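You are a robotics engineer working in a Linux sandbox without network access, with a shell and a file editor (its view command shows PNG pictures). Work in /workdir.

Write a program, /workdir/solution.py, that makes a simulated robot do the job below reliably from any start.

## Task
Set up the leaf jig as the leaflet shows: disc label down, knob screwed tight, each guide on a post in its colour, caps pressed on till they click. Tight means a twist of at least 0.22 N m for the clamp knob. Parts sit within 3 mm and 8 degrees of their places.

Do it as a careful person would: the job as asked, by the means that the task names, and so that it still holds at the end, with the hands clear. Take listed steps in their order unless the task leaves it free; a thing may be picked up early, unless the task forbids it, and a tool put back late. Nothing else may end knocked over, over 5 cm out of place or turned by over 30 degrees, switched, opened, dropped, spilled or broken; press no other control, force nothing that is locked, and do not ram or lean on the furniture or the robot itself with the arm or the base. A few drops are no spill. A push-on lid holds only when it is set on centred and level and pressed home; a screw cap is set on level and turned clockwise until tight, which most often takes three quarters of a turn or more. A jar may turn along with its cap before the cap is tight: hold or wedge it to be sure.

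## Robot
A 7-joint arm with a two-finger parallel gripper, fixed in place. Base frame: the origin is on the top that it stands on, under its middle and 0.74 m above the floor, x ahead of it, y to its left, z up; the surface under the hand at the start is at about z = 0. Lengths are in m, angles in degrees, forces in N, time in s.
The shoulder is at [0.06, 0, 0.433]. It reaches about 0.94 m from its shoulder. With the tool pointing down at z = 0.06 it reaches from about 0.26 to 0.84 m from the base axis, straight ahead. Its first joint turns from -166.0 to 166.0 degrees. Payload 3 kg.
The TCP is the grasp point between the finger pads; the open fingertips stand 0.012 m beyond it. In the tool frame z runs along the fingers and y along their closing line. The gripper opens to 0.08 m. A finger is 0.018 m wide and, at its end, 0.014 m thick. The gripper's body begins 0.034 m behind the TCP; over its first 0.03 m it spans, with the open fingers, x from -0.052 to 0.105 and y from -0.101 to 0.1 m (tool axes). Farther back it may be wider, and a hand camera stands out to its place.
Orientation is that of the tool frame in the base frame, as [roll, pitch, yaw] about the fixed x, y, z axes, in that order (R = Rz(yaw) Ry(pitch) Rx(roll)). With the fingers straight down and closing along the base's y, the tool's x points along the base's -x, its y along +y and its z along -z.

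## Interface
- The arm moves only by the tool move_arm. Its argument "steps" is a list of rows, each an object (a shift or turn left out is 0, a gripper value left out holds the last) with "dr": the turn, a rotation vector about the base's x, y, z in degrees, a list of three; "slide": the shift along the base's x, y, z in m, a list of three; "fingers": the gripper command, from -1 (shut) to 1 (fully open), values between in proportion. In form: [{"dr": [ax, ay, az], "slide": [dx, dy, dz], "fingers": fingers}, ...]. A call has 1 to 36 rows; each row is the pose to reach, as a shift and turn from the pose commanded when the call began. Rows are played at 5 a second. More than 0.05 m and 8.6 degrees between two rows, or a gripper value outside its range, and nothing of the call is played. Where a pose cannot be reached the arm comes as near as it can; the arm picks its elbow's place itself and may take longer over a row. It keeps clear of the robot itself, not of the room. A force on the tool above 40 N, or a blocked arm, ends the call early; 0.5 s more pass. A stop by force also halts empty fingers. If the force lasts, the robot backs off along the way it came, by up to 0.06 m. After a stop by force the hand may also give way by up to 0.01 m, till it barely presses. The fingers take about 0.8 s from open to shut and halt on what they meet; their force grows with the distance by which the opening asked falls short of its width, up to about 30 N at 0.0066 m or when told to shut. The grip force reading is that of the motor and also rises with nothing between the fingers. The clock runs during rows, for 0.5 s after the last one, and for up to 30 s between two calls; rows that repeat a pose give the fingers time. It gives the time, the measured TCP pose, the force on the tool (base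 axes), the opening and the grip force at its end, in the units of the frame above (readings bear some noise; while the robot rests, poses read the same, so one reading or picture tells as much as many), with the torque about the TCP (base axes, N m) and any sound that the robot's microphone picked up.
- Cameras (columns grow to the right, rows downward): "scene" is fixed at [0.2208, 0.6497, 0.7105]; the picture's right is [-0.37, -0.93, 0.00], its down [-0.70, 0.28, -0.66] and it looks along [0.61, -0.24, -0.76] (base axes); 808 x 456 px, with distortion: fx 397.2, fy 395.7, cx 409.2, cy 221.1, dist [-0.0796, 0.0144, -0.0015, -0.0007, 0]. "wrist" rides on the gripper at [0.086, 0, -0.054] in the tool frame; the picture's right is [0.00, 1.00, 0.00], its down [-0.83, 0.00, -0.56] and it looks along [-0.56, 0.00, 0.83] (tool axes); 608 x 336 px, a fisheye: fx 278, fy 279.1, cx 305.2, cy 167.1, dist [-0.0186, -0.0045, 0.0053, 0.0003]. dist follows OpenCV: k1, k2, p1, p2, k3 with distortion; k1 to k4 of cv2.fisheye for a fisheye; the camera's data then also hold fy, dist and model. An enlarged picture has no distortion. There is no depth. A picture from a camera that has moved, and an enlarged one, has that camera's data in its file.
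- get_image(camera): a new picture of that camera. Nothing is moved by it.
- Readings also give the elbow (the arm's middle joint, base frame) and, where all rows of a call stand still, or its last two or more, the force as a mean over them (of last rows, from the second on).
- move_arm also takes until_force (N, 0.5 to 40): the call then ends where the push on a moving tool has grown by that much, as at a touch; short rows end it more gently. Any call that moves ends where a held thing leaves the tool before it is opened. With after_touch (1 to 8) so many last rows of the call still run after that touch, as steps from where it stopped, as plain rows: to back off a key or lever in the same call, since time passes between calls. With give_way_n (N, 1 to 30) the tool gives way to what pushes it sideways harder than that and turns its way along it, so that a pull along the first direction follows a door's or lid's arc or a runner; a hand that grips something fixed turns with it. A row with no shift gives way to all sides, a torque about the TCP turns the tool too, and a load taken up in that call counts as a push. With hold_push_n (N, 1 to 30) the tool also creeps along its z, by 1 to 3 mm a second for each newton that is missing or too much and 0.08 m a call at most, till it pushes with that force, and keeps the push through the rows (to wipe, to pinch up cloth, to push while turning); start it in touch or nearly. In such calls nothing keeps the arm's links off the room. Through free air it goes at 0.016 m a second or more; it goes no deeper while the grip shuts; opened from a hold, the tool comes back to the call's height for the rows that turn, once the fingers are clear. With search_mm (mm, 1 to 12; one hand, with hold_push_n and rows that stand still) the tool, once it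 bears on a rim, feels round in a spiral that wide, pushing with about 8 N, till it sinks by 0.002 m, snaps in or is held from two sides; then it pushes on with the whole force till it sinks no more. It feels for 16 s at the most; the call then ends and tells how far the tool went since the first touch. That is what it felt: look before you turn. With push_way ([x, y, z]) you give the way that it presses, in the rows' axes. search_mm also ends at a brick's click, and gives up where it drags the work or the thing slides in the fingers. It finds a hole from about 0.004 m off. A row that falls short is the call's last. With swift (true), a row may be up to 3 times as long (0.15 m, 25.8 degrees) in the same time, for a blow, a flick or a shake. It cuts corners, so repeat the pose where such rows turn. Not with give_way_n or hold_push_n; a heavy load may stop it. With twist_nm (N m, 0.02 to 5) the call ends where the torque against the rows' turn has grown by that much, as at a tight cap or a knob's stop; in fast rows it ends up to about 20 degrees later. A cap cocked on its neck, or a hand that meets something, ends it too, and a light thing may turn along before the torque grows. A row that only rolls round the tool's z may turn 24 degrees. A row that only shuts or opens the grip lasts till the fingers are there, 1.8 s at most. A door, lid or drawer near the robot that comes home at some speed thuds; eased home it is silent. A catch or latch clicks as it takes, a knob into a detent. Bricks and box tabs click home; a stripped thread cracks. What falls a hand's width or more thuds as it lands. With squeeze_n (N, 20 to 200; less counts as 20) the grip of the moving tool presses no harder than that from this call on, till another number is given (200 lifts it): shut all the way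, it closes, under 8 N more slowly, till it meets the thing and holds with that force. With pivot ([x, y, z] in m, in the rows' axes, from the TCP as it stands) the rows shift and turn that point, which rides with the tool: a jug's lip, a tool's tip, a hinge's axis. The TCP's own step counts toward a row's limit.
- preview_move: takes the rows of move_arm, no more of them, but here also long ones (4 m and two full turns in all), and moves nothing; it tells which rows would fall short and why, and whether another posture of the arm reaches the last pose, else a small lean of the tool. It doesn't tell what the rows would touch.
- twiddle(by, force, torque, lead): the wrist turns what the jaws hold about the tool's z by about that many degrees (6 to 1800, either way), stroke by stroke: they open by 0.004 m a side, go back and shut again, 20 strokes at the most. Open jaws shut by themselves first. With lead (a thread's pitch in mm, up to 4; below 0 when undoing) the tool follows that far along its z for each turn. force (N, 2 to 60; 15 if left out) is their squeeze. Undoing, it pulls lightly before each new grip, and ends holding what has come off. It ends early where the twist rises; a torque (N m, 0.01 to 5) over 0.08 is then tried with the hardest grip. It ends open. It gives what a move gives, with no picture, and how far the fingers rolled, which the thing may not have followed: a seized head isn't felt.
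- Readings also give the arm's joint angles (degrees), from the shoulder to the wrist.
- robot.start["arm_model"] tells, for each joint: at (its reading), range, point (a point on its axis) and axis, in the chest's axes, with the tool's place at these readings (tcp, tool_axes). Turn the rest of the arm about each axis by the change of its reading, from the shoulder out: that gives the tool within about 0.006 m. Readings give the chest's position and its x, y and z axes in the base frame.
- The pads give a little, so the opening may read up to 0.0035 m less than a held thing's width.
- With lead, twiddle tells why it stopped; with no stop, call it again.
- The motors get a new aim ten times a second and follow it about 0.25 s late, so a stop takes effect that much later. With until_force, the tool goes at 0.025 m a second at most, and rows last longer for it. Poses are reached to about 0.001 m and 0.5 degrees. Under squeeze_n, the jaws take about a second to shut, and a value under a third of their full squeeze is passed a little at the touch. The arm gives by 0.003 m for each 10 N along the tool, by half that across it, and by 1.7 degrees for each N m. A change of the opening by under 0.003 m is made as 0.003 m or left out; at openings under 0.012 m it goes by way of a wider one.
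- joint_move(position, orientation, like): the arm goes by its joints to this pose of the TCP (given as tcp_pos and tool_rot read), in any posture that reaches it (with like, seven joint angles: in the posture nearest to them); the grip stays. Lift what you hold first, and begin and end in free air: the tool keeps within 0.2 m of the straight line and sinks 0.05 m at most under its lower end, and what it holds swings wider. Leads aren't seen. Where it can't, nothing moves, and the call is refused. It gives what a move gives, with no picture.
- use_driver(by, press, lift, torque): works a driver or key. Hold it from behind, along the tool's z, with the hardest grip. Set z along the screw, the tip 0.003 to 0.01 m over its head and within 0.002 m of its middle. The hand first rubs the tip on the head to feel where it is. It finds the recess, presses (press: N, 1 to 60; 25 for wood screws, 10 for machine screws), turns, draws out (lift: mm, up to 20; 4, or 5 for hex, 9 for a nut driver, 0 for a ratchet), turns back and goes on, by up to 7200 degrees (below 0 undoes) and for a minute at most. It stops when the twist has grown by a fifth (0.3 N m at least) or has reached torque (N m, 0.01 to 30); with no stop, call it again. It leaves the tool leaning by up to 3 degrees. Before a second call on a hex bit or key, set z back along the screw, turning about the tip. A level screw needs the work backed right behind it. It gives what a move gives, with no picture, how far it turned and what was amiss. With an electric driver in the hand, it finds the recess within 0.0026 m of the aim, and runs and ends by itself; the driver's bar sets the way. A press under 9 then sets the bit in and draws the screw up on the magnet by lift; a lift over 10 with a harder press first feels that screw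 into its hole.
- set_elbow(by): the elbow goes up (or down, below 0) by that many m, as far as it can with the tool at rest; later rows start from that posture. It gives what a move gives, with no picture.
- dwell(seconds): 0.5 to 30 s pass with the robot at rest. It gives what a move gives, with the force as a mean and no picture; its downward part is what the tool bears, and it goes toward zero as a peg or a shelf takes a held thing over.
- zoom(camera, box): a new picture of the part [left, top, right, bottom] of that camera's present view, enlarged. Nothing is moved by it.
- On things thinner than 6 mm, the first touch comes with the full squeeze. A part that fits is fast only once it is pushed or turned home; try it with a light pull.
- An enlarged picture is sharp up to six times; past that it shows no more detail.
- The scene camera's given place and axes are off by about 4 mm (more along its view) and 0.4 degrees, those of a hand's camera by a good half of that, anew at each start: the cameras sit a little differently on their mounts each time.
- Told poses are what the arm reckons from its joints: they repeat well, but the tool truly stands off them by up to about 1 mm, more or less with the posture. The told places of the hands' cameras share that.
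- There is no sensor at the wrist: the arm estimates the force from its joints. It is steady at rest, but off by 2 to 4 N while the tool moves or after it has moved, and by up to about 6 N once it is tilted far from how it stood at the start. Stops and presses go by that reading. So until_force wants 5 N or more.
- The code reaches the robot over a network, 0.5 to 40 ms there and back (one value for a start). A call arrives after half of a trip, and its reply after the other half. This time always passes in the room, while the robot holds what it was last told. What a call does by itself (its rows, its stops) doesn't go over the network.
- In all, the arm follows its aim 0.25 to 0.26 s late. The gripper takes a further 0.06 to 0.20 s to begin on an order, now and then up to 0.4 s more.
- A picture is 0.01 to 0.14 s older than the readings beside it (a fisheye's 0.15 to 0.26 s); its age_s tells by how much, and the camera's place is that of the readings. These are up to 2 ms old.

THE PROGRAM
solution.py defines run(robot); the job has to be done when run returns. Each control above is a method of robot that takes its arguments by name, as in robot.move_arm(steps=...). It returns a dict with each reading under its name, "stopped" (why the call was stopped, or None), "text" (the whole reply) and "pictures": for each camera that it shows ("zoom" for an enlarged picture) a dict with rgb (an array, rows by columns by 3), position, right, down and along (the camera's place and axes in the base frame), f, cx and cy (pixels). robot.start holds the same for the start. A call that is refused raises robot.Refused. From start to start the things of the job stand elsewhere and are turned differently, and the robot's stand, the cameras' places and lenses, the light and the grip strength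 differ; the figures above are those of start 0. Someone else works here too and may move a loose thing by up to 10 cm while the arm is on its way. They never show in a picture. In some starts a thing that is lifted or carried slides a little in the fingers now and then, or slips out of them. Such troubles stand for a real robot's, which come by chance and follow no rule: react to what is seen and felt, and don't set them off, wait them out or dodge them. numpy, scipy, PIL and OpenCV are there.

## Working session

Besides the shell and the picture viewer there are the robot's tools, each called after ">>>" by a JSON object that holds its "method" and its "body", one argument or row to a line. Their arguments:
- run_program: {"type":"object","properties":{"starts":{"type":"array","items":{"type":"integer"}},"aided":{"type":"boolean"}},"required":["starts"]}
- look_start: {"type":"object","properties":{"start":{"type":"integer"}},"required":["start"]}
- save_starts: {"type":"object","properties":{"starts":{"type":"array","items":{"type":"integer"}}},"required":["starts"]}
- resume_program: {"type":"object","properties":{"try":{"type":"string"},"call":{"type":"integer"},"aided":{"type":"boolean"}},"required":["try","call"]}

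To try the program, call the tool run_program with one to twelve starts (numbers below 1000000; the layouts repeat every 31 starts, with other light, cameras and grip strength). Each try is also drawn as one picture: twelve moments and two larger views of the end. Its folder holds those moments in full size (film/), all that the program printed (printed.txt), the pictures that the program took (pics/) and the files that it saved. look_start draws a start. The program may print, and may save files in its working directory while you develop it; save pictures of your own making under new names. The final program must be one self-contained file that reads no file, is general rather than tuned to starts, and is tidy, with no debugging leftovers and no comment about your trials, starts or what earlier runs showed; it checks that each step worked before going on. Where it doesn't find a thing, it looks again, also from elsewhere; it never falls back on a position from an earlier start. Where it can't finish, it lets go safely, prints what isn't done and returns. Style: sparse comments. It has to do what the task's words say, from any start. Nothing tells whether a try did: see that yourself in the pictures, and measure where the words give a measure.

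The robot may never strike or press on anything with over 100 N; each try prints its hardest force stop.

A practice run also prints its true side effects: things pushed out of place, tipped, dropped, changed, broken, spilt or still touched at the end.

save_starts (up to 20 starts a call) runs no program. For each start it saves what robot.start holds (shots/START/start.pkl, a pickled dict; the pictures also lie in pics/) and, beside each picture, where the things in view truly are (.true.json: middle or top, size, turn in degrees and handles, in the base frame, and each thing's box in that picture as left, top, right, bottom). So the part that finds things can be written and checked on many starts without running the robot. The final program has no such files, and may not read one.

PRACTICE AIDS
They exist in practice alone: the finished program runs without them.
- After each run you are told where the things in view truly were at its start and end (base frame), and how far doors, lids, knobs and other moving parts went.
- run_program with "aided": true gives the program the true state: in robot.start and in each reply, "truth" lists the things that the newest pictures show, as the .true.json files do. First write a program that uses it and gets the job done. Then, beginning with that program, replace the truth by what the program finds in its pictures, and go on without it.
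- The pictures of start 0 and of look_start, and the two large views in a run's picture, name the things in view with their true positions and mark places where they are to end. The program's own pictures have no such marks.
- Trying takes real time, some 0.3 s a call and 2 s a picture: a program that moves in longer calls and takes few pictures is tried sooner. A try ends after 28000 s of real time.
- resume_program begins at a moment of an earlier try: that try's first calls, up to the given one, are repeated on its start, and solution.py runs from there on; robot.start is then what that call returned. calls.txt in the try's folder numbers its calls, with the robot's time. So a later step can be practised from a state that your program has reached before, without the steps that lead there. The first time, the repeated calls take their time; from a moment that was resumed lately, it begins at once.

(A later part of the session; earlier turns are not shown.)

```bash
cd /workdir/dev; grep "! \(pick\|finish\|lower\)\|> lower\|= plan \|truth\|> set_down\|> drag\|> press_again\|held <" ../runs/038_start138/trace.txt | awk '$1>400' | cut -c1-200 | head -70
```

```text
 413    held <[-0.4  0.  14.4] tilt 179.8@-85 x@89.6>
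 413 > lower [blue guide on blue post 2]
 419     held <[-0.4  0.  14.4] tilt 179.9@-93 x@89.5>
 448     truth black post cap [ 0.2 -0.4  0.7] 0
 448  = plan [Grasp(<[ 379.2 -103.4   26.7] tilt 179.9@-92 x@68.7> open 32 inhand <[ 0.   0.  14.2] tilt 180.0@91 x@170.0> cost 0.00),[-18.  29.  -0. 160.   0.  -9.  93.]] 1.5s
 460    held <[ 0.1 -0.2 14.1] tilt 179.9@-68 x@170.6>
 460 > lower [cap on red post 1,cap on blue post 1,cap on red post 2,cap on blue post 2]
 465     held <[ 1.5 -0.2 12.4] tilt 176.7@3 x@171.8>
 494     truth black post cap [ 0.1 -0.8  0.6] 0
 494  = plan [Grasp(<[649.1 350.2  26.6] tilt 179.9@-177 x@159.7> open 32 inhand <[ 0.   0.  14.2] tilt 180.0@-98 x@70.0> cost 0.00),[31. 56.  0. 89.  0. 36. 51.]] 1.5s
 505    held <[-0.4 -0.2 14.4] tilt 179.7@-7 x@70.5>
 505 > lower [cap on blue post 1,cap on red post 2,cap on blue post 2]
 510     held <[-0.6 -0.2 14.6] tilt 179.7@11 x@71.0>
 539     truth black post cap [-0.1 -0.4 -0.8] 88
 539  = plan [Drag(<[ 274.8 -133.4   32. ] tilt 144.0@-150 x@30.0> by [40.  0.  0.] cost 8.26),[ -11.   26.  -10.  157.  -49.   31. -182.]] 3.8s
 545  > drag Drag(<[ 274.3 -133.3   32.2] tilt 144.0@-150 x@30.0> by [40.  0.  0.] cost 8.26)
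 567     truth black post cap [-0.7 -0.3 -1. ] 88
 567  = plan [Grasp(<[ 287.6 -137.8   19.8] tilt 142.5@-99 x@-98.8> open 32 inhand <[-0.4 -0.  14.9] tilt 129.7@180 x@96.4> cost 12.03),[ -12.   28.   -6.  158. -107.   36.   11.]] 0.8s
 580    held <[ 0.8 -0.  14.6] tilt 129.0@-179 x@97.6>
 580 > set_down
 610     truth black post cap [ 0.  -0.2  0.7] 0
 610  = plan [Grasp(<[427.2 333.1  14.7] tilt 177.4@-130 x@-109.7> open 32 inhand <[ 0.  -0.  14.2] tilt 180.0@-84 x@110.0> cost 0.00),[ 43.  38.  -0. 130.  -0.  14. -28.]] 1.5s
 622    held <[-0.1 -0.2 14.2] tilt 178.4@5 x@110.4>
 622 > lower [cap on blue post 1,cap on red post 2]
 628     held <[-0.3 -0.3 14.3] tilt 177.7@7 x@111.3>
 656     truth black post cap [ 0.4 -0.6  0.4] 0
 656  = plan [Grasp(<[697.6 258.2  26.4] tilt 177.5@131 x@-48.8> open 32 inhand <[ 0.  -0.  14.2] tilt 180.0@-132 x@-90.0> cost 0.30),[  21.   56.    1.   87.    2.   37. -112.]] 1.5s
 668    held <[ 0.3 -0.2 13.9] tilt 178.5@178 x@-89.9>
 668 > lower [cap on red post 2]
 673     held <[ 3.4 -0.2 10.8] tilt 179.2@-4 x@-90.6>
 676     held <[ 6.1 -0.3  7.8] tilt 175.4@0 x@-89.1>
 679     held <[ 7.1 -0.3  6.6] tilt 172.5@0 x@-89.1>
 695 ! finish Trouble('not seen in place: cap on red post 2')
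 818     truth black post cap [ 0.1 -0.7 -1.7] 0
1079     truth black post cap [ 0.  -0.   0.9] 0
1135 ! pick Trouble('no cap was found')
1240     truth black post cap [-0.1 -0.5  0.2] 0
1432 ! pick Trouble('no cap was found')
1486     truth black post cap [ 0.3 -0.2 -3. ] 0
1767 ! pick Trouble('no cap was found')
1820     truth black post cap [-0.4  0.1  0.8] 180
1820  = plan [Grasp(<[540.7 154.   55.7] tilt 150.0@176 x@-3.6> open 32 inhand <[-0.2  0.   1.9] tilt 30.3@-0 x@-135.8> cost 11.49),[  13.   41.    2.  111.    9.   58. -168.]] 1.3s
1833    held <[-1.3 -0.2  3.2] tilt 32.7@1 x@-134.5>
1833 > set_down
1858     truth black post cap [-0.4  0.1  0.4] 180
1858  = plan [Grasp(<[410.3 315.9  16.3] tilt 150.0@-126 x@55.6> open 32 inhand <[0.  0.  1.8] tilt 28.8@0 x@81.2> cost 11.96),[  42.   43.    1.  115.   -8.   52. -185.]] 1.3s
1870    held <[-1.6 -0.3  3.1] tilt 32.3@2 x@83.6>
1870 > set_down
1898     truth black post cap [ 0.2 -0.5 -0.3] 88
1898  = plan [Grasp(<[418.4 432.9  16.3] tilt 157.5@30 x@-150.4> open 32 inhand <[-6.6 -0.  11.2] tilt 114.6@-0 x@-90.0> cost 5.99),[ 68.  47. -13. 128.   7. -14.  24.]] 1.1s
1911    held <[-6.1 -0.  10.9] tilt 114.5@-1 x@-91.0>
1911 > set_down
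1938     truth black post cap [ 0.2 -0.6  0.6] 0
1938  = plan [Grasp(<[412.2 315.4  14.7] tilt 179.6@-120 x@3.4> open 32 inhand <[ 0.   0.  14.2] tilt 180.0@-90 x@-50.0> cost 0.00),[  42.   37.   -0.  136.   -0.    8. -141.]] 1.5s
1950    held <[-0.2 -0.2 14.5] tilt 180.0@136 x@-49.7>
1950 > lower [cap on red post 2]
1956     held <[ 2.9 -0.2 11.3] tilt 178.1@-5 x@-49.1>
1959     held <[ 5.  -0.1  9.1] tilt 174.9@-3 x@-49.1>
1974 ! finish Trouble('not seen in place: cap on red post 2')
2009     truth black post cap [ 0.  -0.7  0.6] 0
2027     truth black post cap [-0.   0.1  0.7] 0
2130     truth black post cap [ 0.2 -1.2 -1.8] 0
2384 ! pick Trouble('no cap was found')
2591     truth black post cap [-0.   0.   0.8] 0
2623     truth black post cap [-0.1 -0.7  0.3] 0
2732 ! pick Trouble('no cap was found')
2783     truth black post cap [-0.1 -0.4  0.2] 0
2944     truth black post cap [-0.  -0.1  0.7] 0
3084 ! pick Trouble('no cap was found')
3370     truth black post cap [-0.4 -0.9 -1.9] 0
```

```bash
cd /workdir/dev; grep "! \(pick\|finish\|lower\)\|> lower\|= plan \|> plan\|truth\|> set_down\|> drag\|> press_again" ../runs/038_start143/trace.txt | awk '$1>400' | cut -c1-200 | head -60
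```

```text
 421     truth black post cap [ 0.6 -0.3 -1.3] 88
 421  > plan cap <[787.1 413.    7.5] tilt 88.5@40 x@130.7> [V,V,V]
 421  = plan [Grasp(<[790.9 416.2  16.3] tilt 142.5@40 x@40.1> open 32 inhand <[-9.4  0.   3.9] tilt 54.0@-0 x@-90.0> cost 12.22),[  19.   83.   17.   55.  -17.    7. -189.]] 1.2s
 428 ! pick Trouble('the cap is no longer where it was')
 465     truth black post cap [0.5 0.3 0.4] 0
 465  > plan cap <[450.5 -27.7  12.2] tilt 0.1@173 x@-105.2> [V,V,V]
 465  = plan [Grasp(<[450.5 -27.7  26.4] tilt 179.9@-7 x@94.8> open 32 inhand <[ 0.   0.  14.2] tilt 180.0@88 x@-160.0> cost 0.00),[ -4.  30.  -0. 151.  -0.  -2.  81.]] 1.5s
 477 > lower [cap on red post 1,cap on red post 2,cap on blue post 2]
 511     truth black post cap [-0.3 -0.3  0.6] 0
 511  > plan cap <[698.7 292.7  12.4] tilt 0.2@113 x@41.2> [V,V,V]
 511  = plan [Grasp(<[698.7 292.7  26.6] tilt 179.8@-67 x@131.2> open 32 inhand <[-0.   0.  14.3] tilt 180.0@-91 x@90.0> cost 0.00),[25. 58. -0. 83. -0. 38. 74.]] 1.6s
 523 > lower [cap on red post 2,cap on blue post 2]
 557     truth black post cap [ 0.3  0.5 -1.1] 88
 557  > plan cap <[850.  403.3   7.6] tilt 87.4@-71 x@20.7> [V,V,V]
 557 ! pick Trouble('there is no clear way to the cap')
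 678     truth black post cap [ 0.3  0.7 -1.4] 88
 678  > plan cap <[849.9 403.6   7.3] tilt 87.7@-71 x@20.7> [V,V,V]
 678 ! pick Trouble('there is no clear way to the cap')
 732     truth black post cap [-0.5  0.5 -1.7] 0
 805 ! pick Trouble('no cap was found')
 824     truth black post cap [ 0.3  0.5 -1.5] 88
 824  > plan cap <[849.9 403.3   7.1] tilt 86.8@-71 x@20.6> [V,V,V]
 824 ! pick Trouble('there is no clear way to the cap')
 945     truth black post cap [ 0.3  0.7 -1.7] 88
 945  > plan cap <[849.9 403.5   6.9] tilt 87.1@-71 x@20.3> [V,V,V]
 945 ! pick Trouble('there is no clear way to the cap')
1050     truth black post cap [-0.7 -0.3 -3.6] 0
1089 ! pick Trouble('no cap was found')
1108     truth black post cap [-0.1  0.5 -0.8] 88
1108  > plan cap <[849.5 403.4   7.9] tilt 87.1@-71 x@16.4> [V,V,V]
1108 ! pick Trouble('there is no clear way to the cap')
1198     truth black post cap [-0.5  0.2 -1.4] 0
1233     truth black post cap [ 0.5  0.7 -1.8] 88
1233  > plan cap <[850.2 403.5   6.8] tilt 86.9@-71 x@20.3> [V,V,V]
1233 ! pick Trouble('there is no clear way to the cap')
1250     truth black post cap [ 0.1  0.  -1.9] 0
1338 ! pick Trouble('no cap was found')
1359     truth black post cap [ 0.2  0.7 -1.2] 88
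1359  > plan cap <[849.8 403.5   7.5] tilt 87.6@-71 x@20.8> [V,V,V]
1359 ! pick Trouble('there is no clear way to the cap')
1445     truth black post cap [ 0.3  0.6 -1. ] 88
1445  > plan cap <[849.9 403.4   7.7] tilt 87.4@-71 x@21.0> [V,V,V]
1445 ! pick Trouble('there is no clear way to the cap')
1599     truth black post cap [ 0.2 -0.  -1.7] 0
1684 ! pick Trouble('no cap was found')
```

```bash
cd /workdir; wc -l src/*.py; cat src/70_job.py
```

```text
  101 src/10_base.py
  176 src/15_shapes.py
  125 src/20_chain.py
  422 src/30_sight.py
  106 src/40_arm.py
  316 src/50_room.py
  143 src/60_grasp.py
  459 src/70_job.py
 1848 total


# ---------------------------------------------------------------- the job

class Job:
    def __init__(self, robot):
        self.robot, self.arm, self.chain = robot, Arm(robot), Chain(robot.start)
        self.room = Room(self.arm, self.chain)
        self.attempts, self.failed_fits = [], 0
        self.pending, self.secured, self.disc_release = None, False, None
        self.faults = (Trouble, robot.Refused, ValueError, IndexError)

    def open_seats(self, seats):
        return [seat for seat in seats if seat not in self.room.seated]

    def persist(self, step, done, tries):
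        """Repeats a step until it has done its part."""
        for _ in range(tries):
            if done():
                return
            try:
                step()
            except self.faults as trouble:
                print(f"Trying again: {trouble}")
                self.back_off()
        if not done():
            raise Trouble("too many tries failed")

    def back_off(self):
        arm = self.arm
        arm.rest()
        if arm.lost_hold:
            self.room.suspect(arm.held.kind, arm.pose.p)
            arm.held = None
        if arm.pose.p[2] < 0.11:
            arm.line(arm.aim.shifted((0.12 - arm.pose.p[2]) * Z), 0.01)

    def get_bearings(self):
        room = self.room
        views = room.survey()
        room.find_leaflet(views)
        if room.jig is None:
            room.find_jig(views)
        for view in views:
            room.gather_leads(view)
        return views

    # ------------------------------------------------------------ taking parts

    def examine(self, kind, lead):
        """Close views of what lies at a lead or next to it, none if all is bare there; and that place."""
        room, views = self.room, []
        for _ in room.visit(lead, [OVERHEAD, ASLANT, ASLANT]):
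            if not views:
                room.forget(lead, 0.1)
                room.drop_leads(lead)
            wide = room.glance()
            if not views:
                lead = room.lead_near(kind, lead)
                if wide.shows_bare(lead, 16):
                    break
            views.append(self.arm.zoom(lead, 0.06))
        return views, lead

    def find(self, kind):
        """A loose part of this kind, with the close views that show it."""
        room = self.room
        taken = [room.jig @ seat.pose.p for seat in room.seated if seat.kind is kind]
        while (lead := room.best_lead(kind)) is not None:
            room.doubts.append((kind.name, lead))
            views, lead = self.examine(kind, lead)
            found = recognise(kind, views, lead, room.fixed)
            if found.score > 0.58 and all(norm(flat(found.pose.p - place)) > 5 * MM for place in taken):
                room.doubts.pop()
                return found.pose, views
        self.get_bearings()
        raise Trouble(f"no {kind.name} was found")

    def plan(self, kind, pose, views):
        """A grasp on the part, or a drag if there is none or grasps keep failing there; and the posture for it."""
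        room, local = self.room, surroundings(kind, pose, views, self.room)
        attempts = [old for old in self.attempts if norm(old.p - pose.p) < 0.05]
        for planner in (plan_drags, plan_grasps) if len(attempts) % 3 == 2 else (plan_grasps, plan_drags):
            plan, posture = room.easiest(
                plan._replace(cost=plan.cost + 2 * sum(norm(plan.pose.turn_to(old)) < 25 for old in attempts))
                for plan in planner(kind, pose, local, room))
            if plan:
                return plan, posture
        room.doubts.append((kind.name, pose.p))
        raise Trouble(f"there is no clear way to the {kind.name}")

    def drag(self, drag):
        """The arm's give turns a little too much depth into a light press."""
        arm = self.arm
        arm.go(drag.pose.shifted(0.012 * Z))
        arm.line(drag.pose.shifted(-2.5 * MM * Z), 3 * MM, until_force=20)
        if arm.reply["stopped"]:
            raise Trouble("the fingers met something before the part")
        arm.line(drag.pose.shifted(drag.shift - 2.5 * MM * Z), 4 * MM, until_force=15)
        arm.rise(0.03)

    def close_on(self, kind, grasp):
        """Goes in by touch from the hover, and shuts the fingers if nothing was in the way."""
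        arm = self.arm
        if not arm.reaches(grasp.pose):
            raise Trouble(f"the {kind.name} is out of reach that way")
        arm.go(hover(grasp))
        if not arm.feel(grasp.pose) and (norm(arm.pose.p - grasp.pose.p) > 2 * MM or arm.load > 12):
            raise Trouble(f"the fingers met something on the way to the {kind.name}")
        arm.fingers(0, 0)
        if abs(arm.width - grasp.width + MM) > 3 * MM or arm.load > 25:
            arm.fingers(grasp.opening)
            raise Trouble(f"the fingers didn't close on the {kind.name}")
        arm.held, self.failed_fits = Held(kind, grasp.in_hand, arm.width), 0

    def pick(self, kind):
        """Takes a loose part of this kind, or drags it to where it can be taken."""
        arm, room = self.arm, self.room
        pose, views = self.find(kind)
        plan, posture = self.plan(kind, pose, views)
        self.attempts.append(plan.pose)
        arm.fingers(plan.opening if isinstance(plan, Grasp) else 0)
        room.travel(hover(plan), posture)
        view = arm.zoom(pose @ corners(kind.shape).mean(0), 0.05)
        now = fit(kind.shape, pose, [view], [2, 2, 0.2, 0.5, 0.5, 2], (3, 2, 1, 0.7), room.fixed)
        room.drop_leads(pose.p)
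        room.suspect(kind, pose.p)
        if now.score < 0.25 or norm(now.pose.p - pose.p) > 3 * MM:
            raise Trouble(f"the {kind.name} is no longer where it was")
        plan = plan._replace(pose=plan.pose.shifted(now.pose.p - pose.p))
        if isinstance(plan, Drag):
            self.drag(plan)
            room.drop_leads(pose.p)
            return room.suspect(kind, pose.p + 0.8 * plan.shift)
        self.close_on(kind, plan)
        self.attempts.pop()
        room.drop_leads(pose.p)
        arm.go(arm.aim.shifted(-HOVER * plan.way), 0.01)
        self.check_hold(arm.zoom(arm.pose.p, 0.05))

    def check_hold(self, view):
        """Measures how the part lies in the fingers, and gives how far it has slid."""
        arm = self.arm
        kind, before, _ = arm.held
        if arm.lost_hold:
            raise Trouble(f"the {kind.name} slipped out")
        view.carried = view.carried[:1]
        found = Fit(None, 0.0)
        for slide, tilt in product((0, 8), (0, -12, 12, -25, 25)):
            guess = arm.pose @ before.nudged(vec(0, 0, slide, 0, tilt, 0), before @ kind.grips[0].middle)
            trial = fit(kind.shape, guess, [view], [2, 0.4, 2, 1, 3, 1 + 9 * kind.is_round], (5, 3, 2, 1, 0.7),
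                        axes=arm.pose.R)
            found = trial if trial.score > found.score + 0.25 else found
            if found.score > 0.7:
                break
        if found.score > 0.5:
            arm.held = arm.held._replace(pose=arm.pose.inverse @ found.pose)
        view.carried = arm.carried
        return norm(arm.held.pose.p - before.p)

    def let_go(self):
        arm = self.arm
        arm.fingers(*(arm.width + vec(4, 8, 14) * MM))
        arm.held = None

    def set_down(self):
        """Puts the held part on a free patch of the table, as near upright as the hand can lean."""
        arm, room = self.arm, self.room
        kind = arm.held.kind
        for spot in room.free_spots((arm.pose.p + room.jig.p) / 2):
            order = np.argsort(landing_tilts(arm.held.pose) + np.abs(LEANS) / 8)
            R = np.array([tool_down(yaw, lean) for lean in LEANS[order] for yaw in range(0, 360, 30)])
            solid = np.vstack([arm.held.pose @ corners(kind.shape), finger_points(arm.width)])
            p = spot - (solid @ R[:, 2].T).min(0)[:, None] * Z
            clear = np.flatnonzero(room.headroom(HAND_POINTS, p, R, 0.02) > 4 * MM)[:24]
            if len(clear) == 0:
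                continue
            poses = [Pose(p[k], R[k]) for k in clear]
            postures, cost = room.postures(poses)
            best = (cost + clear // 12).argmin()
            if np.isinf(cost[best]) or not room.try_travel(poses[best].shifted(0.07 * Z), postures[best]):
                continue
            view = room.glance()
            patch = spot + grid(range(-30, 31, 3), range(-30, 31, 3), [0])
            shown = view.sample(view.open, patch) > 0
            if (view.sample(view.masks["green"], patch[shown]) == 0).sum() > 20:
                room.forget(spot, 0.04)
                room.redraw()
                continue
            arm.go(poses[best].shifted(0.02 * Z))
            arm.feel(poses[best].shifted(-0.5 * MM * Z))
            self.let_go()
            arm.rise(0.07)
            room.forget(spot, 0.04)
            room.redraw()
            room.suspect(kind, spot)
            return
        raise Trouble(f"there is no room to set the {kind.name} down")

    # ------------------------------------------------------------ seating parts

    def hover_over(self, seats):
        """Brings the held part just above the best of these seats; gives the seat and the tool's pose at it."""
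        arm, room = self.arm, self.room
        kind = arm.held.kind
        options = [(seat, seat.pose @ standing(0 * Z, yaw)) for seat in seats
                   for yaw in (range(0, 360, 20) if kind.is_round else [0])]
        poses = [room.jig @ place @ arm.held.pose.inverse for _, place in options]
        postures, cost = room.postures(poses)
        p, R = poses_of(poses)
        cost += sum(room.headroom(HAND_POINTS, p, R, margin) < 5 * MM for margin in (0.005, 0.01, 0.02, 0.03))
        cost += 0.5 * angle(R[:, :, 0], p - room.jig.p) / 180 * (kind is not KNOB)
        if np.isinf(cost.min()):
            raise Trouble(f"the {kind.name}'s seat is out of reach")
        (seat, place), posture = options[cost.argmin()], postures[cost.argmin()]
        above = place.shifted((kind.entry + 0.025) * Z)
        room.travel(room.jig @ above @ arm.held.pose.inverse, posture)
        for _ in range(3):
            view = arm.zoom(arm.pose @ (0.04 * Z), 0.1)
            moved = self.check_hold(view) + room.follow_jig([view])
            if not fits_seat(arm.held.pose):
                raise Trouble(f"the {kind.name} has turned in the fingers")
            if moved < 4 * MM:
                return seat, room.jig @ place @ arm.held.pose.inverse
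            arm.go(room.jig @ above @ arm.held.pose.inverse)
        raise Trouble("the jig or the part keeps moving")

    def lower(self, seats):
        """Lowers the held part on to a seat by touch, pushes a cap till it clicks, and lets go."""
        arm, kind = self.arm, self.arm.held.kind
        self.failed_fits += 1
        seat, home = self.hover_over(seats)
        arm.go(home.shifted((kind.entry + 4 * MM) * Z), 0.01)
        arm.feel(home.shifted(-1.5 * MM * Z))
        slack, clicked = (8 if kind is KNOB else 5.5 if kind is CAP else 1.5) * MM, arm.clicked
        if kind is CAP:
            clicked = clicked or arm.press(25, search_mm=3) or arm.press(30)
        elif arm.pose.p[2] > home.p[2] + slack:
            arm.press(8, search_mm=3)
        if not clicked and arm.pose.p[2] > home.p[2] + slack:
            raise Trouble(f"the {kind.name} didn't go on")
        self.pending, self.secured = seat, clicked or kind in GUIDES.values()
        self.let_go()
        if kind is KNOB:
            self.tighten()
        arm.rise(0.05)

    def twist(self, by, torque):
        """Squares the fingers up round the knob's head and turns it; tells whether the twist rose to the torque."""
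        arm = self.arm
        arm.fingers(0.046)
        arm.go(Pose(vec(*self.room.jig.p[:2], arm.aim.p[2]), tool_down(heading(arm.pose.R[:, 0]))), 0.005)
        arm.note(self.robot.twiddle(by=by, lead=1, torque=torque))
        return "torque asked for" in arm.reply["text"]

    def tighten(self):
        """Screws the knob down until the twist rises, and then pulls it up harder, as that reading is unsteady."""
        self.secured = any(self.twist(720, 0.3) for _ in range(6))
        if self.secured:
            self.twist(120, 0.5)
        self.arm.fingers(0.05)

    def reach_down_to(self, point):
        """Brings the upright tool to the hover over a point of the jig, and gives its pose at that point."""
        poses = [Pose(point, tool_down(yaw)) for yaw in range(0, 360, 20)]
        postures, cost = self.room.postures(poses)
        cost += sum(self.room.headroom(HAND_POINTS, *poses_of(poses), margin) < 5 * MM for margin in (0.01, 0.03))
        self.room.travel(poses[cost.argmin()].shifted(HOVER * Z), postures[cost.argmin()])
        return poses[cost.argmin()]

    def screw_again(self, foot):
        self.arm.fingers(0.05)
        if not self.arm.feel(self.reach_down_to(foot + 29 * MM * Z)):
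            raise Trouble("the fingers met something on the way to the knob")
        if self.secured:
            self.arm.note(self.robot.twiddle(by=-360, lead=-1))
        self.tighten()
        self.arm.rise(0.05)

    def press_again(self, foot, height):
        """Presses on the cap's top with the fingers shut."""
        arm = self.arm
        arm.fingers(0)
        touch = self.reach_down_to(foot + 26.5 * MM * Z)
        arm.feel(touch.shifted(2 * MM * Z))
        arm.line(touch.shifted(-(height + 0.012) * Z), MM, until_force=33)
        self.secured = True
        arm.rise(0.05)

    def height_over(self, seat):
        """How far above its seat the pictures show the part, or None if they don't show it square on its axis."""
        arm, room, kind = self.arm, self.room, seat.kind
        middle = room.jig @ (0.04 * Z)
        views = [arm.zoom(middle, 0.115) for _ in room.visit(room.jig @ seat.pose.p, [ASLANT, ASLANT])]
        room.follow_jig(views)
        place, slack = room.jig @ seat.pose, [2, 2, 3, 2, 2, 25 if kind.is_round else 4]
        found = max((fit(kind.shape, place.shifted(lift * Z), views, slack, (4, 2.5, 1.5, 1), room.fixed)
                     for lift in np.arange(0, kind.entry, 5 * MM)), key=lambda f: f.score)
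        off = found.pose.p - place.p
        label_up = kind is DISC and any(view.sample(view.masks["bluish"], place @ ring(56.4, 0.6)).mean() > 0.3
                                        for view in views)
        square_on = norm(flat(off)) < 2.5 * MM and alike(kind, found.pose.R, place.R, 7)
        return off[2] if found.score > 0.45 and square_on and not label_up else None

    def finish(self):
        """Looks at the part that was last let go on the jig, and books it or works on it again."""
        room, seat = self.room, self.pending
        height = self.height_over(seat)
        place = room.jig @ seat.pose.p
        if height is not None and height < 2 * MM and self.secured:
            self.pending = None
            room.seated.append(seat)
            room.drop_leads(place)
            room.redraw()
        elif height is not None and seat.kind is KNOB:
            self.screw_again(place + height * Z)
        elif height is not None and seat.kind is CAP:
            self.press_again(place + height * Z, height)
        else:
            self.pending = None
            if seat.kind is not DISC:
                room.suspect(seat.kind, place)
            raise Trouble(f"not seen in place: {seat.name}")

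    def mount_part(self, seats):
        held, seats = self.arm.held, self.open_seats(seats)
        if held and fits_seat(held.pose) and self.failed_fits < 2:
            self.lower([seat for seat in seats if seat.kind is held.kind])
        elif held:
            self.set_down()
        elif self.pending:
            self.finish()
        else:
            self.pick(seats[0].kind)

    # ------------------------------------------------------------ the disc

    def pick_disc(self):
        arm, room = self.arm, self.room
        holds = [Pose(IN_RACK.p + 54.5 * MM * Z, tool_down(yaw)).inverse @ IN_RACK for yaw in (90, -90)]
        poses = [room.rack @ IN_RACK @ hold.inverse for hold in holds]
        postures, cost = room.postures(poses)
        cost += [self.disc_approach(hold)[0] for hold in holds]
        if np.isinf(cost.min()):
            raise Trouble("the disc is out of reach")
        hold, front = holds[cost.argmin()], room.rack.R[:, 0]
        arm.fingers(0.03)
        room.travel(poses[cost.argmin()].shifted(HOVER * Z + 0.07 * front), postures[cost.argmin()])
        found = room.fit_rack(room.rack, [arm.zoom(room.rack @ IN_RACK.p, 0.09)])
        if found.score < 0.4 or norm(found.pose.p - room.rack.p) > 5 * MM:
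            room.rack, room.disc_in_rack = None, False
            raise Trouble("the disc is no longer where it was")
        self.close_on(DISC, Grasp(room.rack @ IN_RACK @ hold.inverse, -Z, 1.2 * MM, 0.03, hold, 0))
        arm.rise(0.04, 0.008)
        near = room.carved.distance(room.rack.p) < 0.07
        room.carved.set(np.where(near, np.minimum(room.carved.height, 0.046), room.carved.height))
        room.disc_in_rack = False
        room.redraw()

    def disc_approach(self, hold):
        """The best pose to hang the disc over the spindle from, with the fingers 30 degrees below level."""
        room, poses = self.room, []
        up = np.sign(hold.R[1, 2])
        for yaw in heading(room.jig.R[:, 0]) + np.add.outer(np.arange(45, 360, 90), np.arange(-20, 21, 10)).ravel():
            R = turn(Z, yaw) @ turn(Y, 120) @ turn(Z, 90 * -up)
            poses.append(Pose(room.jig.p + 1.5 * MM * towards(yaw) + 48.5 * MM * Z - R @ hold.p, R))
        postures, cost = room.postures(poses)
        p, R = poses_of(poses)
        for margin, price in ((0.005, 20), (0.015, 2), (0.03, 1)):
            cost += price * (room.headroom(HAND_POINTS, p, R, margin) < 3 * MM)
        cost += np.tile([0.6, 0.2, 0, 0.2, 0.6], 4)
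        return cost.min(), poses[cost.argmin()], postures[cost.argmin()]

    def check_disc_hold(self):
        """Reads how deep the disc sits off where its rim crosses the dark side of the pads; gives how far it slid."""
        arm, depths = self.arm, np.arange(-5.5, 11, 0.25)
        view = arm.zoom(arm.pose @ (vec(9, 0, 3) * MM), 0.018)
        rim, pads = (view.sample(view.smooth[..., 0], arm.pose @ grid([8.8], ys, depths)).reshape(len(ys), -1)
                     for ys in (np.linspace(-0.5, 0.5, 7), [-4, 4]))
        rim, dark = rim.mean(0), np.median(pads)
        if rim[-8:].mean() < 1.3 * dark:
            arm.held = None
            raise Trouble("the disc slipped out")
        crossing = depths[np.cumsum(rim - 0.75 * dark - 0.25 * rim[-8:].mean()).argmin()]
        before = arm.held.pose
        arm.held = arm.held._replace(pose=Pose((crossing + 59.35) * MM * Z, before.R))
        return norm(arm.held.pose.p - before.p)

    def place_disc(self):
        """Hangs the disc on the spindle, and lets it tip flat by opening the fingers slowly."""
        arm, room = self.arm, self.room
        self.check_disc_hold()
        cost, home, posture = self.disc_approach(arm.held.pose)
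        if cost > 20:
            raise Trouble("there is no room to bring the disc to the jig")
        room.travel(home.shifted(0.06 * Z), posture)
        middle = home @ arm.held.pose.p - room.jig.p
        room.follow_jig([arm.wide()])
        self.check_disc_hold()
        home = Pose(room.jig.p + middle - home.R @ arm.held.pose.p, home.R)
        arm.go(home.shifted(0.025 * Z))
        arm.feel(home)
        if self.check_disc_hold() > 2 * MM or norm(arm.pose.p - home.p) > 3 * MM:
            raise Trouble("the disc didn't go over the spindle")
        self.disc_release = Grasp(home, home.R[:, 2], 1.2 * MM, 0.03, arm.held.pose, 0), posture
        for width in (0.03, 0.055, 0.08):
            arm.fingers(*np.linspace(arm.width + 4 * MM, width, 5))
        arm.held, self.pending, self.secured = None, DISC_SEAT, True
        arm.go(arm.aim.shifted(-0.03 * unit(flat(home.R[:, 2]))), 0.005)
        arm.rise(0.08)

    def retake_disc(self):
        """Shuts the fingers again where they let go, in case the disc has stayed aslant on the spindle."""
        grasp, posture = self.disc_release
        self.pending = DISC_SEAT
        self.arm.fingers(grasp.opening)
        self.room.travel(hover(grasp), posture)
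        self.close_on(DISC, grasp)
        self.arm.rise(0.05, 0.005)

    def mount_disc(self):
        if self.arm.held:
            self.place_disc()
        elif self.pending:
            self.finish()
        elif self.disc_release:
            self.retake_disc()
        elif self.room.disc_in_rack:
            self.pick_disc()
        else:
            self.room.find_disc(self.get_bearings())

    def work(self):
        self.persist(self.mount_disc, lambda: not self.open_seats([DISC_SEAT]), 18)
        for seats in ([KNOB_SEAT], GUIDE_SEATS, CAP_SEATS):
            self.persist(lambda: self.mount_part(seats), lambda: not self.open_seats(seats), 16 + 14 * len(seats))

    def give_up(self):
        """Puts down what is held, on a free patch or else right below, and takes the hand clear."""
        arm = self.arm
        if arm.held:
            with suppress(*self.faults):
                self.set_down()
        if arm.held:
            arm.feel(arm.aim.shifted(-arm.aim.p[2] * Z))
            self.let_go()
        self.back_off()


def run(robot):
    job = Job(robot)
    try:
        job.work()
    except job.faults as trouble:
        print(f"Stopped: {trouble}")
        with suppress(*job.faults):
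            job.give_up()
    left = job.open_seats([DISC_SEAT, KNOB_SEAT, *GUIDE_SEATS, *CAP_SEATS])
    print("Not done: " + "; ".join(seat.name for seat in left) if left else "The leaf jig is set up.")
```

```bash
cd /workdir; cat src/10_base.py src/15_shapes.py src/20_chain.py
```

```text
"""Sets up the leaf jig: the disc, the clamp knob, four arc guides and four post caps.

Things are found by fitting their shapes to pictures of the wrist camera. A part that lies badly for its seat is
first stood upright on a free patch of the table.
"""
from collections import namedtuple
from contextlib import suppress
from dataclasses import dataclass
from functools import cached_property, lru_cache
from itertools import combinations, product

import cv2
import numpy as np
from scipy import ndimage
from scipy.spatial import ConvexHull
from scipy.spatial.transform import Rotation

MM = 1e-3
X, Y, Z = np.eye(3)


class Trouble(Exception):
    """A step went wrong in a way that another look and another try may mend."""


def vec(*values):
    return np.array(values, float)


def norm(v):
    return np.linalg.norm(v, axis=-1)


def dot(a, b):
    return (a * b).sum(-1)


def unit(v):
    return np.asarray(v, float) / np.maximum(norm(v), 1e-12)[..., None]


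def flat(v):
    return v * vec(1, 1, 0)


def turn(axis, degrees):
    return Rotation.from_rotvec(unit(axis) * np.asarray(degrees)[..., None], degrees=True).as_matrix()


def heading(v):
    return np.degrees(np.arctan2(v[1], v[0]))


def towards(degrees):
    return turn(Z, degrees) @ X


def angle(a, b):
    return np.degrees(np.arccos(np.clip(dot(unit(a), unit(b)), -1, 1)))


def tool_down(yaw, lean=0.0):
    """Fingers down with the camera's side towards yaw; a positive lean swings the hand that way over the fingers."""
    return turn(Z, yaw) @ turn(X, 180) @ turn(Y, -np.asarray(lean))


def grid(xs, ys, zs):
    return np.array(list(product(xs, ys, zs))) * MM


class Pose(namedtuple("Pose", "p R")):
    def __matmul__(self, other):
        if isinstance(other, Pose):
            return Pose(self.p + self.R @ other.p, self.R @ other.R)
        return self.p + other @ self.R.T

    @property
    def inverse(self):
        return Pose(-self.R.T @ self.p, self.R.T)

    def shifted(self, by):
        return Pose(self.p + by, self.R)

    def turned(self, R, about):
        return Pose(about + R @ (self.p - about), R @ self.R)

    def nudged(self, x, about, axes=np.eye(3)):
        """Shifted by x[:3] mm and turned by x[3:6] degrees, both along the given axes."""
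        spin = Rotation.from_rotvec(axes @ x[3:6], degrees=True).as_matrix()
        return self.turned(spin, about).shifted(axes @ x[:3] * MM)

    def turn_to(self, other):
        return Rotation.from_matrix(other.R @ self.R.T).as_rotvec(degrees=True)


def standing(p, yaw=0.0):
    return Pose(p, turn(Z, yaw))


def tool_pose(reply):
    return Pose(vec(*reply["tcp_pos"]), Rotation.from_euler("xyz", reply["tool_rot"], degrees=True).as_matrix())


# ---------------------------------------------------------------- shapes

class Solid:
    """A convex body of one paint."""

    def __init__(self, paint, *points):
        points = np.vstack(points)
        hull = ConvexHull(points)
        faces = hull.equations
        edges = np.array([(corners[k - 1], corners[k - 2], i, j)
                          for i, (corners, beside) in enumerate(zip(hull.simplices, hull.neighbors))
                          for k, j in enumerate(beside) if j > i and faces[i, :3] @ faces[j, :3] < 0.99999])
        self.paint, self.points = paint, points[hull.vertices]
        self.ends, self.sides = points[edges[:, :2]], faces[edges[:, 2:]]
        self.faces = np.unique(faces.round(7), axis=0)
        self.middle = self.points.mean(0)
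        self.radius = norm(self.points - self.middle).max()

    def entry(self, eye, rays):
        """The multiple of each ray at which it enters the solid, infinite for a miss."""
        ranges = np.full(len(rays), np.inf)
        near = norm(np.cross(self.middle - eye, rays)) < self.radius * norm(rays)
        rate = rays[near] @ self.faces[:, :3].T
        t = -(self.faces @ np.append(eye, 1)) / np.where(np.abs(rate) < 1e-12, 1e-12, rate)
        enter, leave = np.where(rate < 0, t, -np.inf).max(1), np.where(rate >= 0, t, np.inf).min(1)
        ranges[near] = np.where((0 < enter) & (enter < leave), enter, np.inf)
        return ranges

    def contour(self, eye, spacing):
        """Points on the outline as seen from eye, with the directions along it and out of it."""
        facing = self.sides @ np.append(eye, 1) > 0
        rim = facing[:, 0] != facing[:, 1]
        a, b = self.ends[rim, 0], self.ends[rim, 1]
        run = np.cumsum(norm(b - a))
        marks = np.arange(spacing / 2, run[-1], spacing)
        k = np.searchsorted(run, marks)
        along = unit(b - a)[k]
        points = b[k] - along * (run[k] - marks)[:, None]
        outward = unit(np.cross(along, points - eye))
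        return points, along, outward * np.sign(dot(outward, points - self.middle))[:, None]


def corners(shape):
    return np.vstack([solid.points for solid in shape])


def bounds(shape):
    return corners(shape).min(0), corners(shape).max(0)


def first_hit(scene, eye, rays):
    """For a list of (shape, pose): how far each ray gets, and which of all their solids it meets (-1: none)."""
    ranges = np.array([solid.entry(pose.inverse @ eye, rays @ pose.R) for shape, pose in scene for solid in shape])
    nearest = ranges.min(0)
    return nearest, np.where(np.isfinite(nearest), ranges.argmin(0), -1)


def ring(radius, z, sides=32):
    return radius * MM * towards(np.arange(sides) * 360 / sides) + z * MM * Z


def lathe(paint, *profile, sides=32):
    return Solid(paint, *[ring(radius, z, sides) for radius, z in profile])


def square(half, *zs):
    return grid([-half, half], [-half, half], zs)


POST_RADIUS, BOARD, CLUTTER, TALL = 77.15 * MM, 12 * MM, 0.13, 0.27
DISC_LEVEL, GUIDE_LEVEL, CAP_LEVEL = 36.6 * MM, 37.3 * MM, 51.2 * MM
POSTS = {0: "red", 90: "blue", 180: "red", 270: "blue"}


def jig_shape():
    """The jig's x runs along the diagonal with the red posts."""
    plate = np.vstack([square(75, 2, 11.3), square(74.3, 12)]) @ turn(Z, 45)
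    solids = [Solid("white", plate), lathe("plain", (21, 12), (21, 34)), lathe("black", (21, 34), (21, 36)),
              lathe("plain", (7.3, 36), (7.3, 38.5), (3, 43.3), sides=12), lathe("plain", (3, 43), (3, 51.5), sides=8)]
    for bearing, colour in POSTS.items():
        foot = POST_RADIUS * towards(bearing)
        solids += [Solid(colour, square(8.85, 12, 37.25) + foot), Solid("plain", square(4.45, 37.25, 50) + foot),
                   Solid("plain", square(2.3, 50, 58.7) + foot)]
    return solids


def guide_shape(colour, tip):
    """The origin is under the middle of the block, and x points along the leaf."""
    radius = ((tip - 31.5) ** 2 + 37.5 ** 2) / (2 * (tip - 31.5))
    span = np.degrees(np.arcsin(37.5 / radius))
    arc = (radius * towards(np.linspace(-span, span, 15)) + (tip - radius) * X) * MM
    leaf = np.vstack([arc, grid([10.9], [-10.9, 10.9], [0]), grid([25], [-36, 36], [0])])
    return [Solid(colour, square(10.9, 0, 12.8)), Solid(colour, leaf, leaf + 1.6 * MM * Z)]


@lru_cache(64)
def hand_shape(millimetres):
    solids = [Solid("plain", grid([-22, 22], [-101, 101], [-34, -100]))]
    for side in (1, -1):
        def block(xs, ys, zs):
            return grid(xs, side * (millimetres / 2 + vec(*ys)), zs)
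        solids += [Solid("black", block([-8.8, 8.8], [0, 8.3], [-5.8, 8.5]), block([-5, 5], [0, 8.3], [12])),
                   Solid("black", block([8, 8.8], [8, 9.6], [-5.8, 8.5])),
                   Solid("plain", block([-8.7, 8.7], [8.3, 14.5], [-5.8, 8.5]), block([-5, 5], [8.3, 14.5], [12])),
                   Solid("plain", block([-8.7, 8.7], [8.5, 15], [-5.8]), block([-11, 11], [14, 28], [-24, -34]))]
    return solids


JIG = jig_shape()
BARE_DISC = [lathe("beige", (60, -0.6), (60, 0.6), sides=72)]
LABEL = [lathe("white", (60, -0.6), (60, 0.6), sides=72), lathe("blue", (57.5, 0.6), (57.5, 0.65), sides=72),
         lathe("white", (55.3, 0.65), (55.3, 0.7), sides=72)]
RACK = [Solid("plain", grid([-11, 11], [-52, 52], [12, 32]))]
IN_RACK = Pose(71 * MM * Z, turn(Y, 90))
LEAFLET = [Solid("white", grid([-96.5, 96.5], [-210, 210], [0]), grid([0], [-210, 210], [265]))]

# The middle of what the pads take, the line on which they close, and the width.
Grip = namedtuple("Grip", "middle across width")


@dataclass(eq=False)
class Kind:
    """Area is that of its usual outline in square mm, depths give a cost for how far in mm the grasp point stands off
    the middle of a grip, entry is how far above its seat it first meets the jig, and it is dragged by its spots."""
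    name: str
    shape: list
    paints: list
    area: float
    is_round: bool
    grips: list
    depths: dict
    entry: float
    spots: np.ndarray


@dataclass(eq=False)
class Seat:
    name: str
    kind: Kind
    pose: Pose


def round_grips(height, width):
    return [Grip(height * MM * Z, towards(bearing), width * MM) for bearing in range(0, 360, 10)]


def guide_kind(colour, tip):
    grips = [Grip(6.5 * MM * Z, across, 21.8 * MM) for across in (Y, -Y, X, -X)]
    depths = {7.8: 0, 8.6: 0.1, 6: 0.2, 10.3: 0.6, 12: 1.5}
    spots = np.vstack([grips[0].middle, grid([33], [-22, 0, 22], [1])])
    return Kind(f"{colour} guide", guide_shape(colour, tip), [colour], 2000, False, grips, depths, 21.5 * MM, spots)


GUIDES = {"red": guide_kind("red", 51.6), "blue": guide_kind("blue", 44.9)}
CAP = Kind("cap", [lathe("black", (8.5, 0), (9, 0.5), (9, 12), (6.5, 14.5)), lathe("hole", (3.1, -0.05), (3.1, 0))],
           ["black"], 300, True, round_grips(7.25, 18) + [Grip(7.25 * MM * Z, way * Z, 14.5 * MM) for way in (1, -1)],
           {7: 0, 8.2: 0.1, 5.5: 0.2, 10.3: 1.5}, 8 * MM, grid([0], [0], [7.25]))
KNOB = Kind("knob", [lathe("brass", (16.7, 0), (16.7, 3)), lathe("brass", (10.5, 3), (10.5, 19.6)),
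                     lathe("black", (16.75, 19.6), (17.95, 20.8), (17.95, 31.8), (16.75, 33), sides=8)],
            ["black", "brass"], 1150, True, round_grips(26.3, 35), {2.5: 0, 5: 0.1, 7.5: 0.2}, 14.5 * MM,
            ring(9, 26.3, 4))
DISC = Kind("disc", BARE_DISC, [], 11300, True, [], {}, 15 * MM, ring(35, 0, 6))
LOOSE_KINDS = [KNOB, *GUIDES.values(), CAP]


def post_seat(kind, bearing, level):
    return Seat(f"{kind.name} on {POSTS[bearing]} post {bearing // 180 + 1}", kind,
                standing(POST_RADIUS * towards(bearing) + level * Z, bearing + 180))


DISC_SEAT = Seat("disc label down on the hub", DISC, standing(DISC_LEVEL * Z))
KNOB_SEAT = Seat("knob screwed tight", KNOB, standing(GUIDE_LEVEL * Z))
GUIDE_SEATS = [post_seat(GUIDES[colour], bearing, GUIDE_LEVEL) for bearing, colour in POSTS.items()]
CAP_SEATS = [post_seat(CAP, bearing, CAP_LEVEL) for bearing in POSTS]


# ---------------------------------------------------------------- the robot's own body

def box_distance(points, low, high):
    return norm(np.maximum(0, np.maximum(low - points, points - high)))


HAND_POINTS = np.vstack([
    grid([-20, 0, 20], np.linspace(-94, 94, 11), [-34]),
    grid([-20, 20], [-101, 101], [-41, -70, -100]),
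    grid([0], [107], [-85, -120]),
    grid([-52], [-16, 16], [-45, -82]),
    grid([-44, 44], [-25, 25], [-108, -150]),
    grid([10, 55], [-92], [-112, -140]),
    grid([94], [-14, 14], [-48]), grid([108], [-14, 14], [-68]), grid([74], [-14, 14], [-62]),
])
STAND = vec(-0.21, -0.135, 0.0), vec(0.152, 0.222, 0.1)
MAST = vec(-0.17, 0.17, 0.0)
BALL = np.vstack([ring(1000, 0, 8), ring(707, -707, 6), -Z])


def finger_points(width):
    one = np.vstack([grid([-8.8, -3, 3, 8.8], [0, 4.8, 9.6, 14.4], [12]), grid([-9, 9], [0, 7, 14.5], [6, 0, -6]),
                     grid([-10, 0, 10], [20], [-14]), grid([-11, 0, 11], [27], [-23])]) + width / 2 * Y
    return np.vstack([one, one * vec(1, -1, 1)])


def carry(p, R, points):
    """Tool points as they stand at each of many tool poses."""
    return p[:, None] + points @ R.transpose(0, 2, 1)


class Chain:
    """Kinematics of the arm, for many postures at once. Joint angles are in degrees."""

    def __init__(self, start):
        model = start["arm_model"]
        chest = Pose(vec(*start["chest position"]), np.array(start["chest axes"]).T)
        self.at = np.array(model["at"])
        self.low, self.high = np.array(model["range"]).T
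        self.points = chest @ np.array(model["point"])
        self.axes = unit(np.array(model["axis"]) @ chest.R.T)
        self.tool = chest @ Pose(vec(*model["tcp"]), Rotation.from_matrix(np.array(model["tool_axes"]).T).as_matrix())
        self.shoulder = self.points[0]

    def forward(self, q):
        q = np.atleast_2d(q)
        R, t = np.tile(np.eye(3), (len(q), 1, 1)), np.zeros((len(q), 3))
        points, axes = np.empty((2, len(q), 7, 3))
        for j in range(7):
            axes[:, j], points[:, j] = R @ self.axes[j], R @ self.points[j] + t
            S = Rotation.from_rotvec(axes[:, j] * (q[:, j] - self.at[j])[:, None], degrees=True).as_matrix()
            R, t = S @ R, np.einsum("nij,nj->ni", S, t - points[:, j]) + points[:, j]
        return R @ self.tool.p + t, R @ self.tool.R, points, axes

    def poses(self, q):
        return [Pose(p, R) for p, R in zip(*self.forward(q)[:2])]

    def descend(self, q, p, R, rounds, settle=0.0):
        """Damped Newton steps to the tool poses p, R. Gives the postures and whether each got there."""
        q = q.copy()
        for k in range(rounds + 1):
            at, axes_now, points, axes = self.forward(q)
            error = np.hstack([p - at, 0.2 * Rotation.from_matrix(R @ axes_now.transpose(0, 2, 1)).as_rotvec()])
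            if k == rounds:
                return q, norm(error) < 0.5 * MM
            J = np.concatenate([np.cross(axes, at[:, None] - points), 0.2 * axes], axis=2)
            J[(q <= self.low + 1) | (q >= self.high - 1)] *= 0.1
            damping = 1e-5 + 0.05 * norm(error) ** 2
            inverse = J @ np.linalg.inv(J.transpose(0, 2, 1) @ J + damping[:, None, None] * np.eye(6))
            drift = -self.awkwardness(q)[1] * settle * (k < rounds - 6)
            step = np.einsum("nij,nj->ni", inverse, error - np.einsum("nij,ni->nj", J, drift)) + drift
            step = np.degrees(step)
            q = np.clip(q + step / np.maximum(1, np.abs(step).max(1) / 25)[:, None], self.low + 1, self.high - 1)

    def awkwardness(self, q):
        """A cost for a swung elbow, a twisted forearm and joints near their stops, and its gradient."""
        weights = vec(0, 0, 1, 0, 0.25, 0, 0)
        over = np.radians(np.maximum(0, q - self.high + 25) + np.minimum(0, q - self.low - 25))
        a = np.radians(q)
        return (weights * a ** 2 + 6 * over ** 2).sum(-1), 2 * weights * a + 12 * over

    def spheres(self, q):
        """Centres and radii of balls that cover the forearm and the wrist."""
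        p, R, points, axes = self.forward(q)
        elbow, wrist, head, side = points[:, 3], points[:, 5], p - 0.21 * R[:, :, 2], axes[:, 5]
        back = -axes[:, 4] * np.sign(self.axes[4] @ (self.points[5] - self.points[3]))
        centres = [elbow, wrist + 0.3 * back, wrist + 0.2 * back + 0.03 * side, wrist + 0.1 * back + 0.07 * side,
                   wrist + 0.07 * side, wrist, head, head + 0.06 * R[:, :, 2]]
        return np.stack(centres, 1), vec(0.09, 0.07, 0.06, 0.045, 0.06, 0.055, 0.055, 0.046)

    def clearance(self, q):
        """The least gap from the arm to the table, and from arm and hand to the robot's stand, column and mast."""
        p, R, points, _ = self.forward(q)
        centres, radii = self.spheres(q)
        body = np.concatenate([centres, carry(p, R, HAND_POINTS)], axis=1)
        reach = np.concatenate([radii, np.zeros(len(HAND_POINTS))])
        column = box_distance(body, flat(self.shoulder), self.shoulder) - 0.075
        gaps = np.minimum.reduce([column, box_distance(body, *STAND), norm(flat(body - MAST)) - 0.06]) - reach
        return np.minimum(gaps.min(1), (centres[:, :, 2] - radii).min(1) - 0.03)

    def hooks_mast(self, q):
        """Whether the forearm reaches round the far side of the mast."""
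        loop = np.vstack([self.shoulder, self.spheres(q)[0][0]])
        return cv2.pointPolygonTest(loop[:, :2].astype(np.float32), MAST[:2].tolist(), False) > 0

    def solve(self, poses):
        """The best posture for each tool pose and its cost, which is infinite where there is none."""
        p, R = np.array([t.p for t in poses]), np.array([t.R for t in poses])
        away = p - 0.2 * R[:, :, 2] - self.shoulder
        bearing = np.degrees(np.arctan2(away[:, 1], away[:, 0]))
        starts = [(0, 0, 35), (-25, 70, 50), (25, -70, 50), (0, 140, 50), (0, -140, 50)]
        q = np.array([[b + swing_by, 35, -swing_by, 110, twist, bend, 0] for swing_by, twist, bend in starts
                      for b in bearing])
        p, R = np.tile(p, (len(starts), 1)), np.tile(R, (len(starts), 1, 1))
        _, now, _, axes = self.forward(q)
        roll = np.arctan2((np.cross(now[:, :, 0], R[:, :, 0]) * axes[:, 6]).sum(1), (now[:, :, 0] * R[:, :, 0]).sum(1))
        middle = (self.low[6] + self.high[6]) / 2
        q[:, 6] = (np.degrees(roll) - middle + 180) % 360 - 180 + middle
        q, reached = self.descend(np.clip(q, self.low + 5, self.high - 5), p, R, 36, 0.1)
        gap = self.clearance(q)
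        cost = self.awkwardness(q)[0] + np.maximum(0, 1 - gap / 0.04) ** 2 + np.maximum(0, 50 - q[:, 3]) ** 2 / 400
        cost = np.where(reached & (gap > 0.006), cost, np.inf).reshape(len(starts), -1)
        return q.reshape(len(starts), -1, 7)[cost.argmin(0), np.arange(len(poses))], cost.min(0)
```

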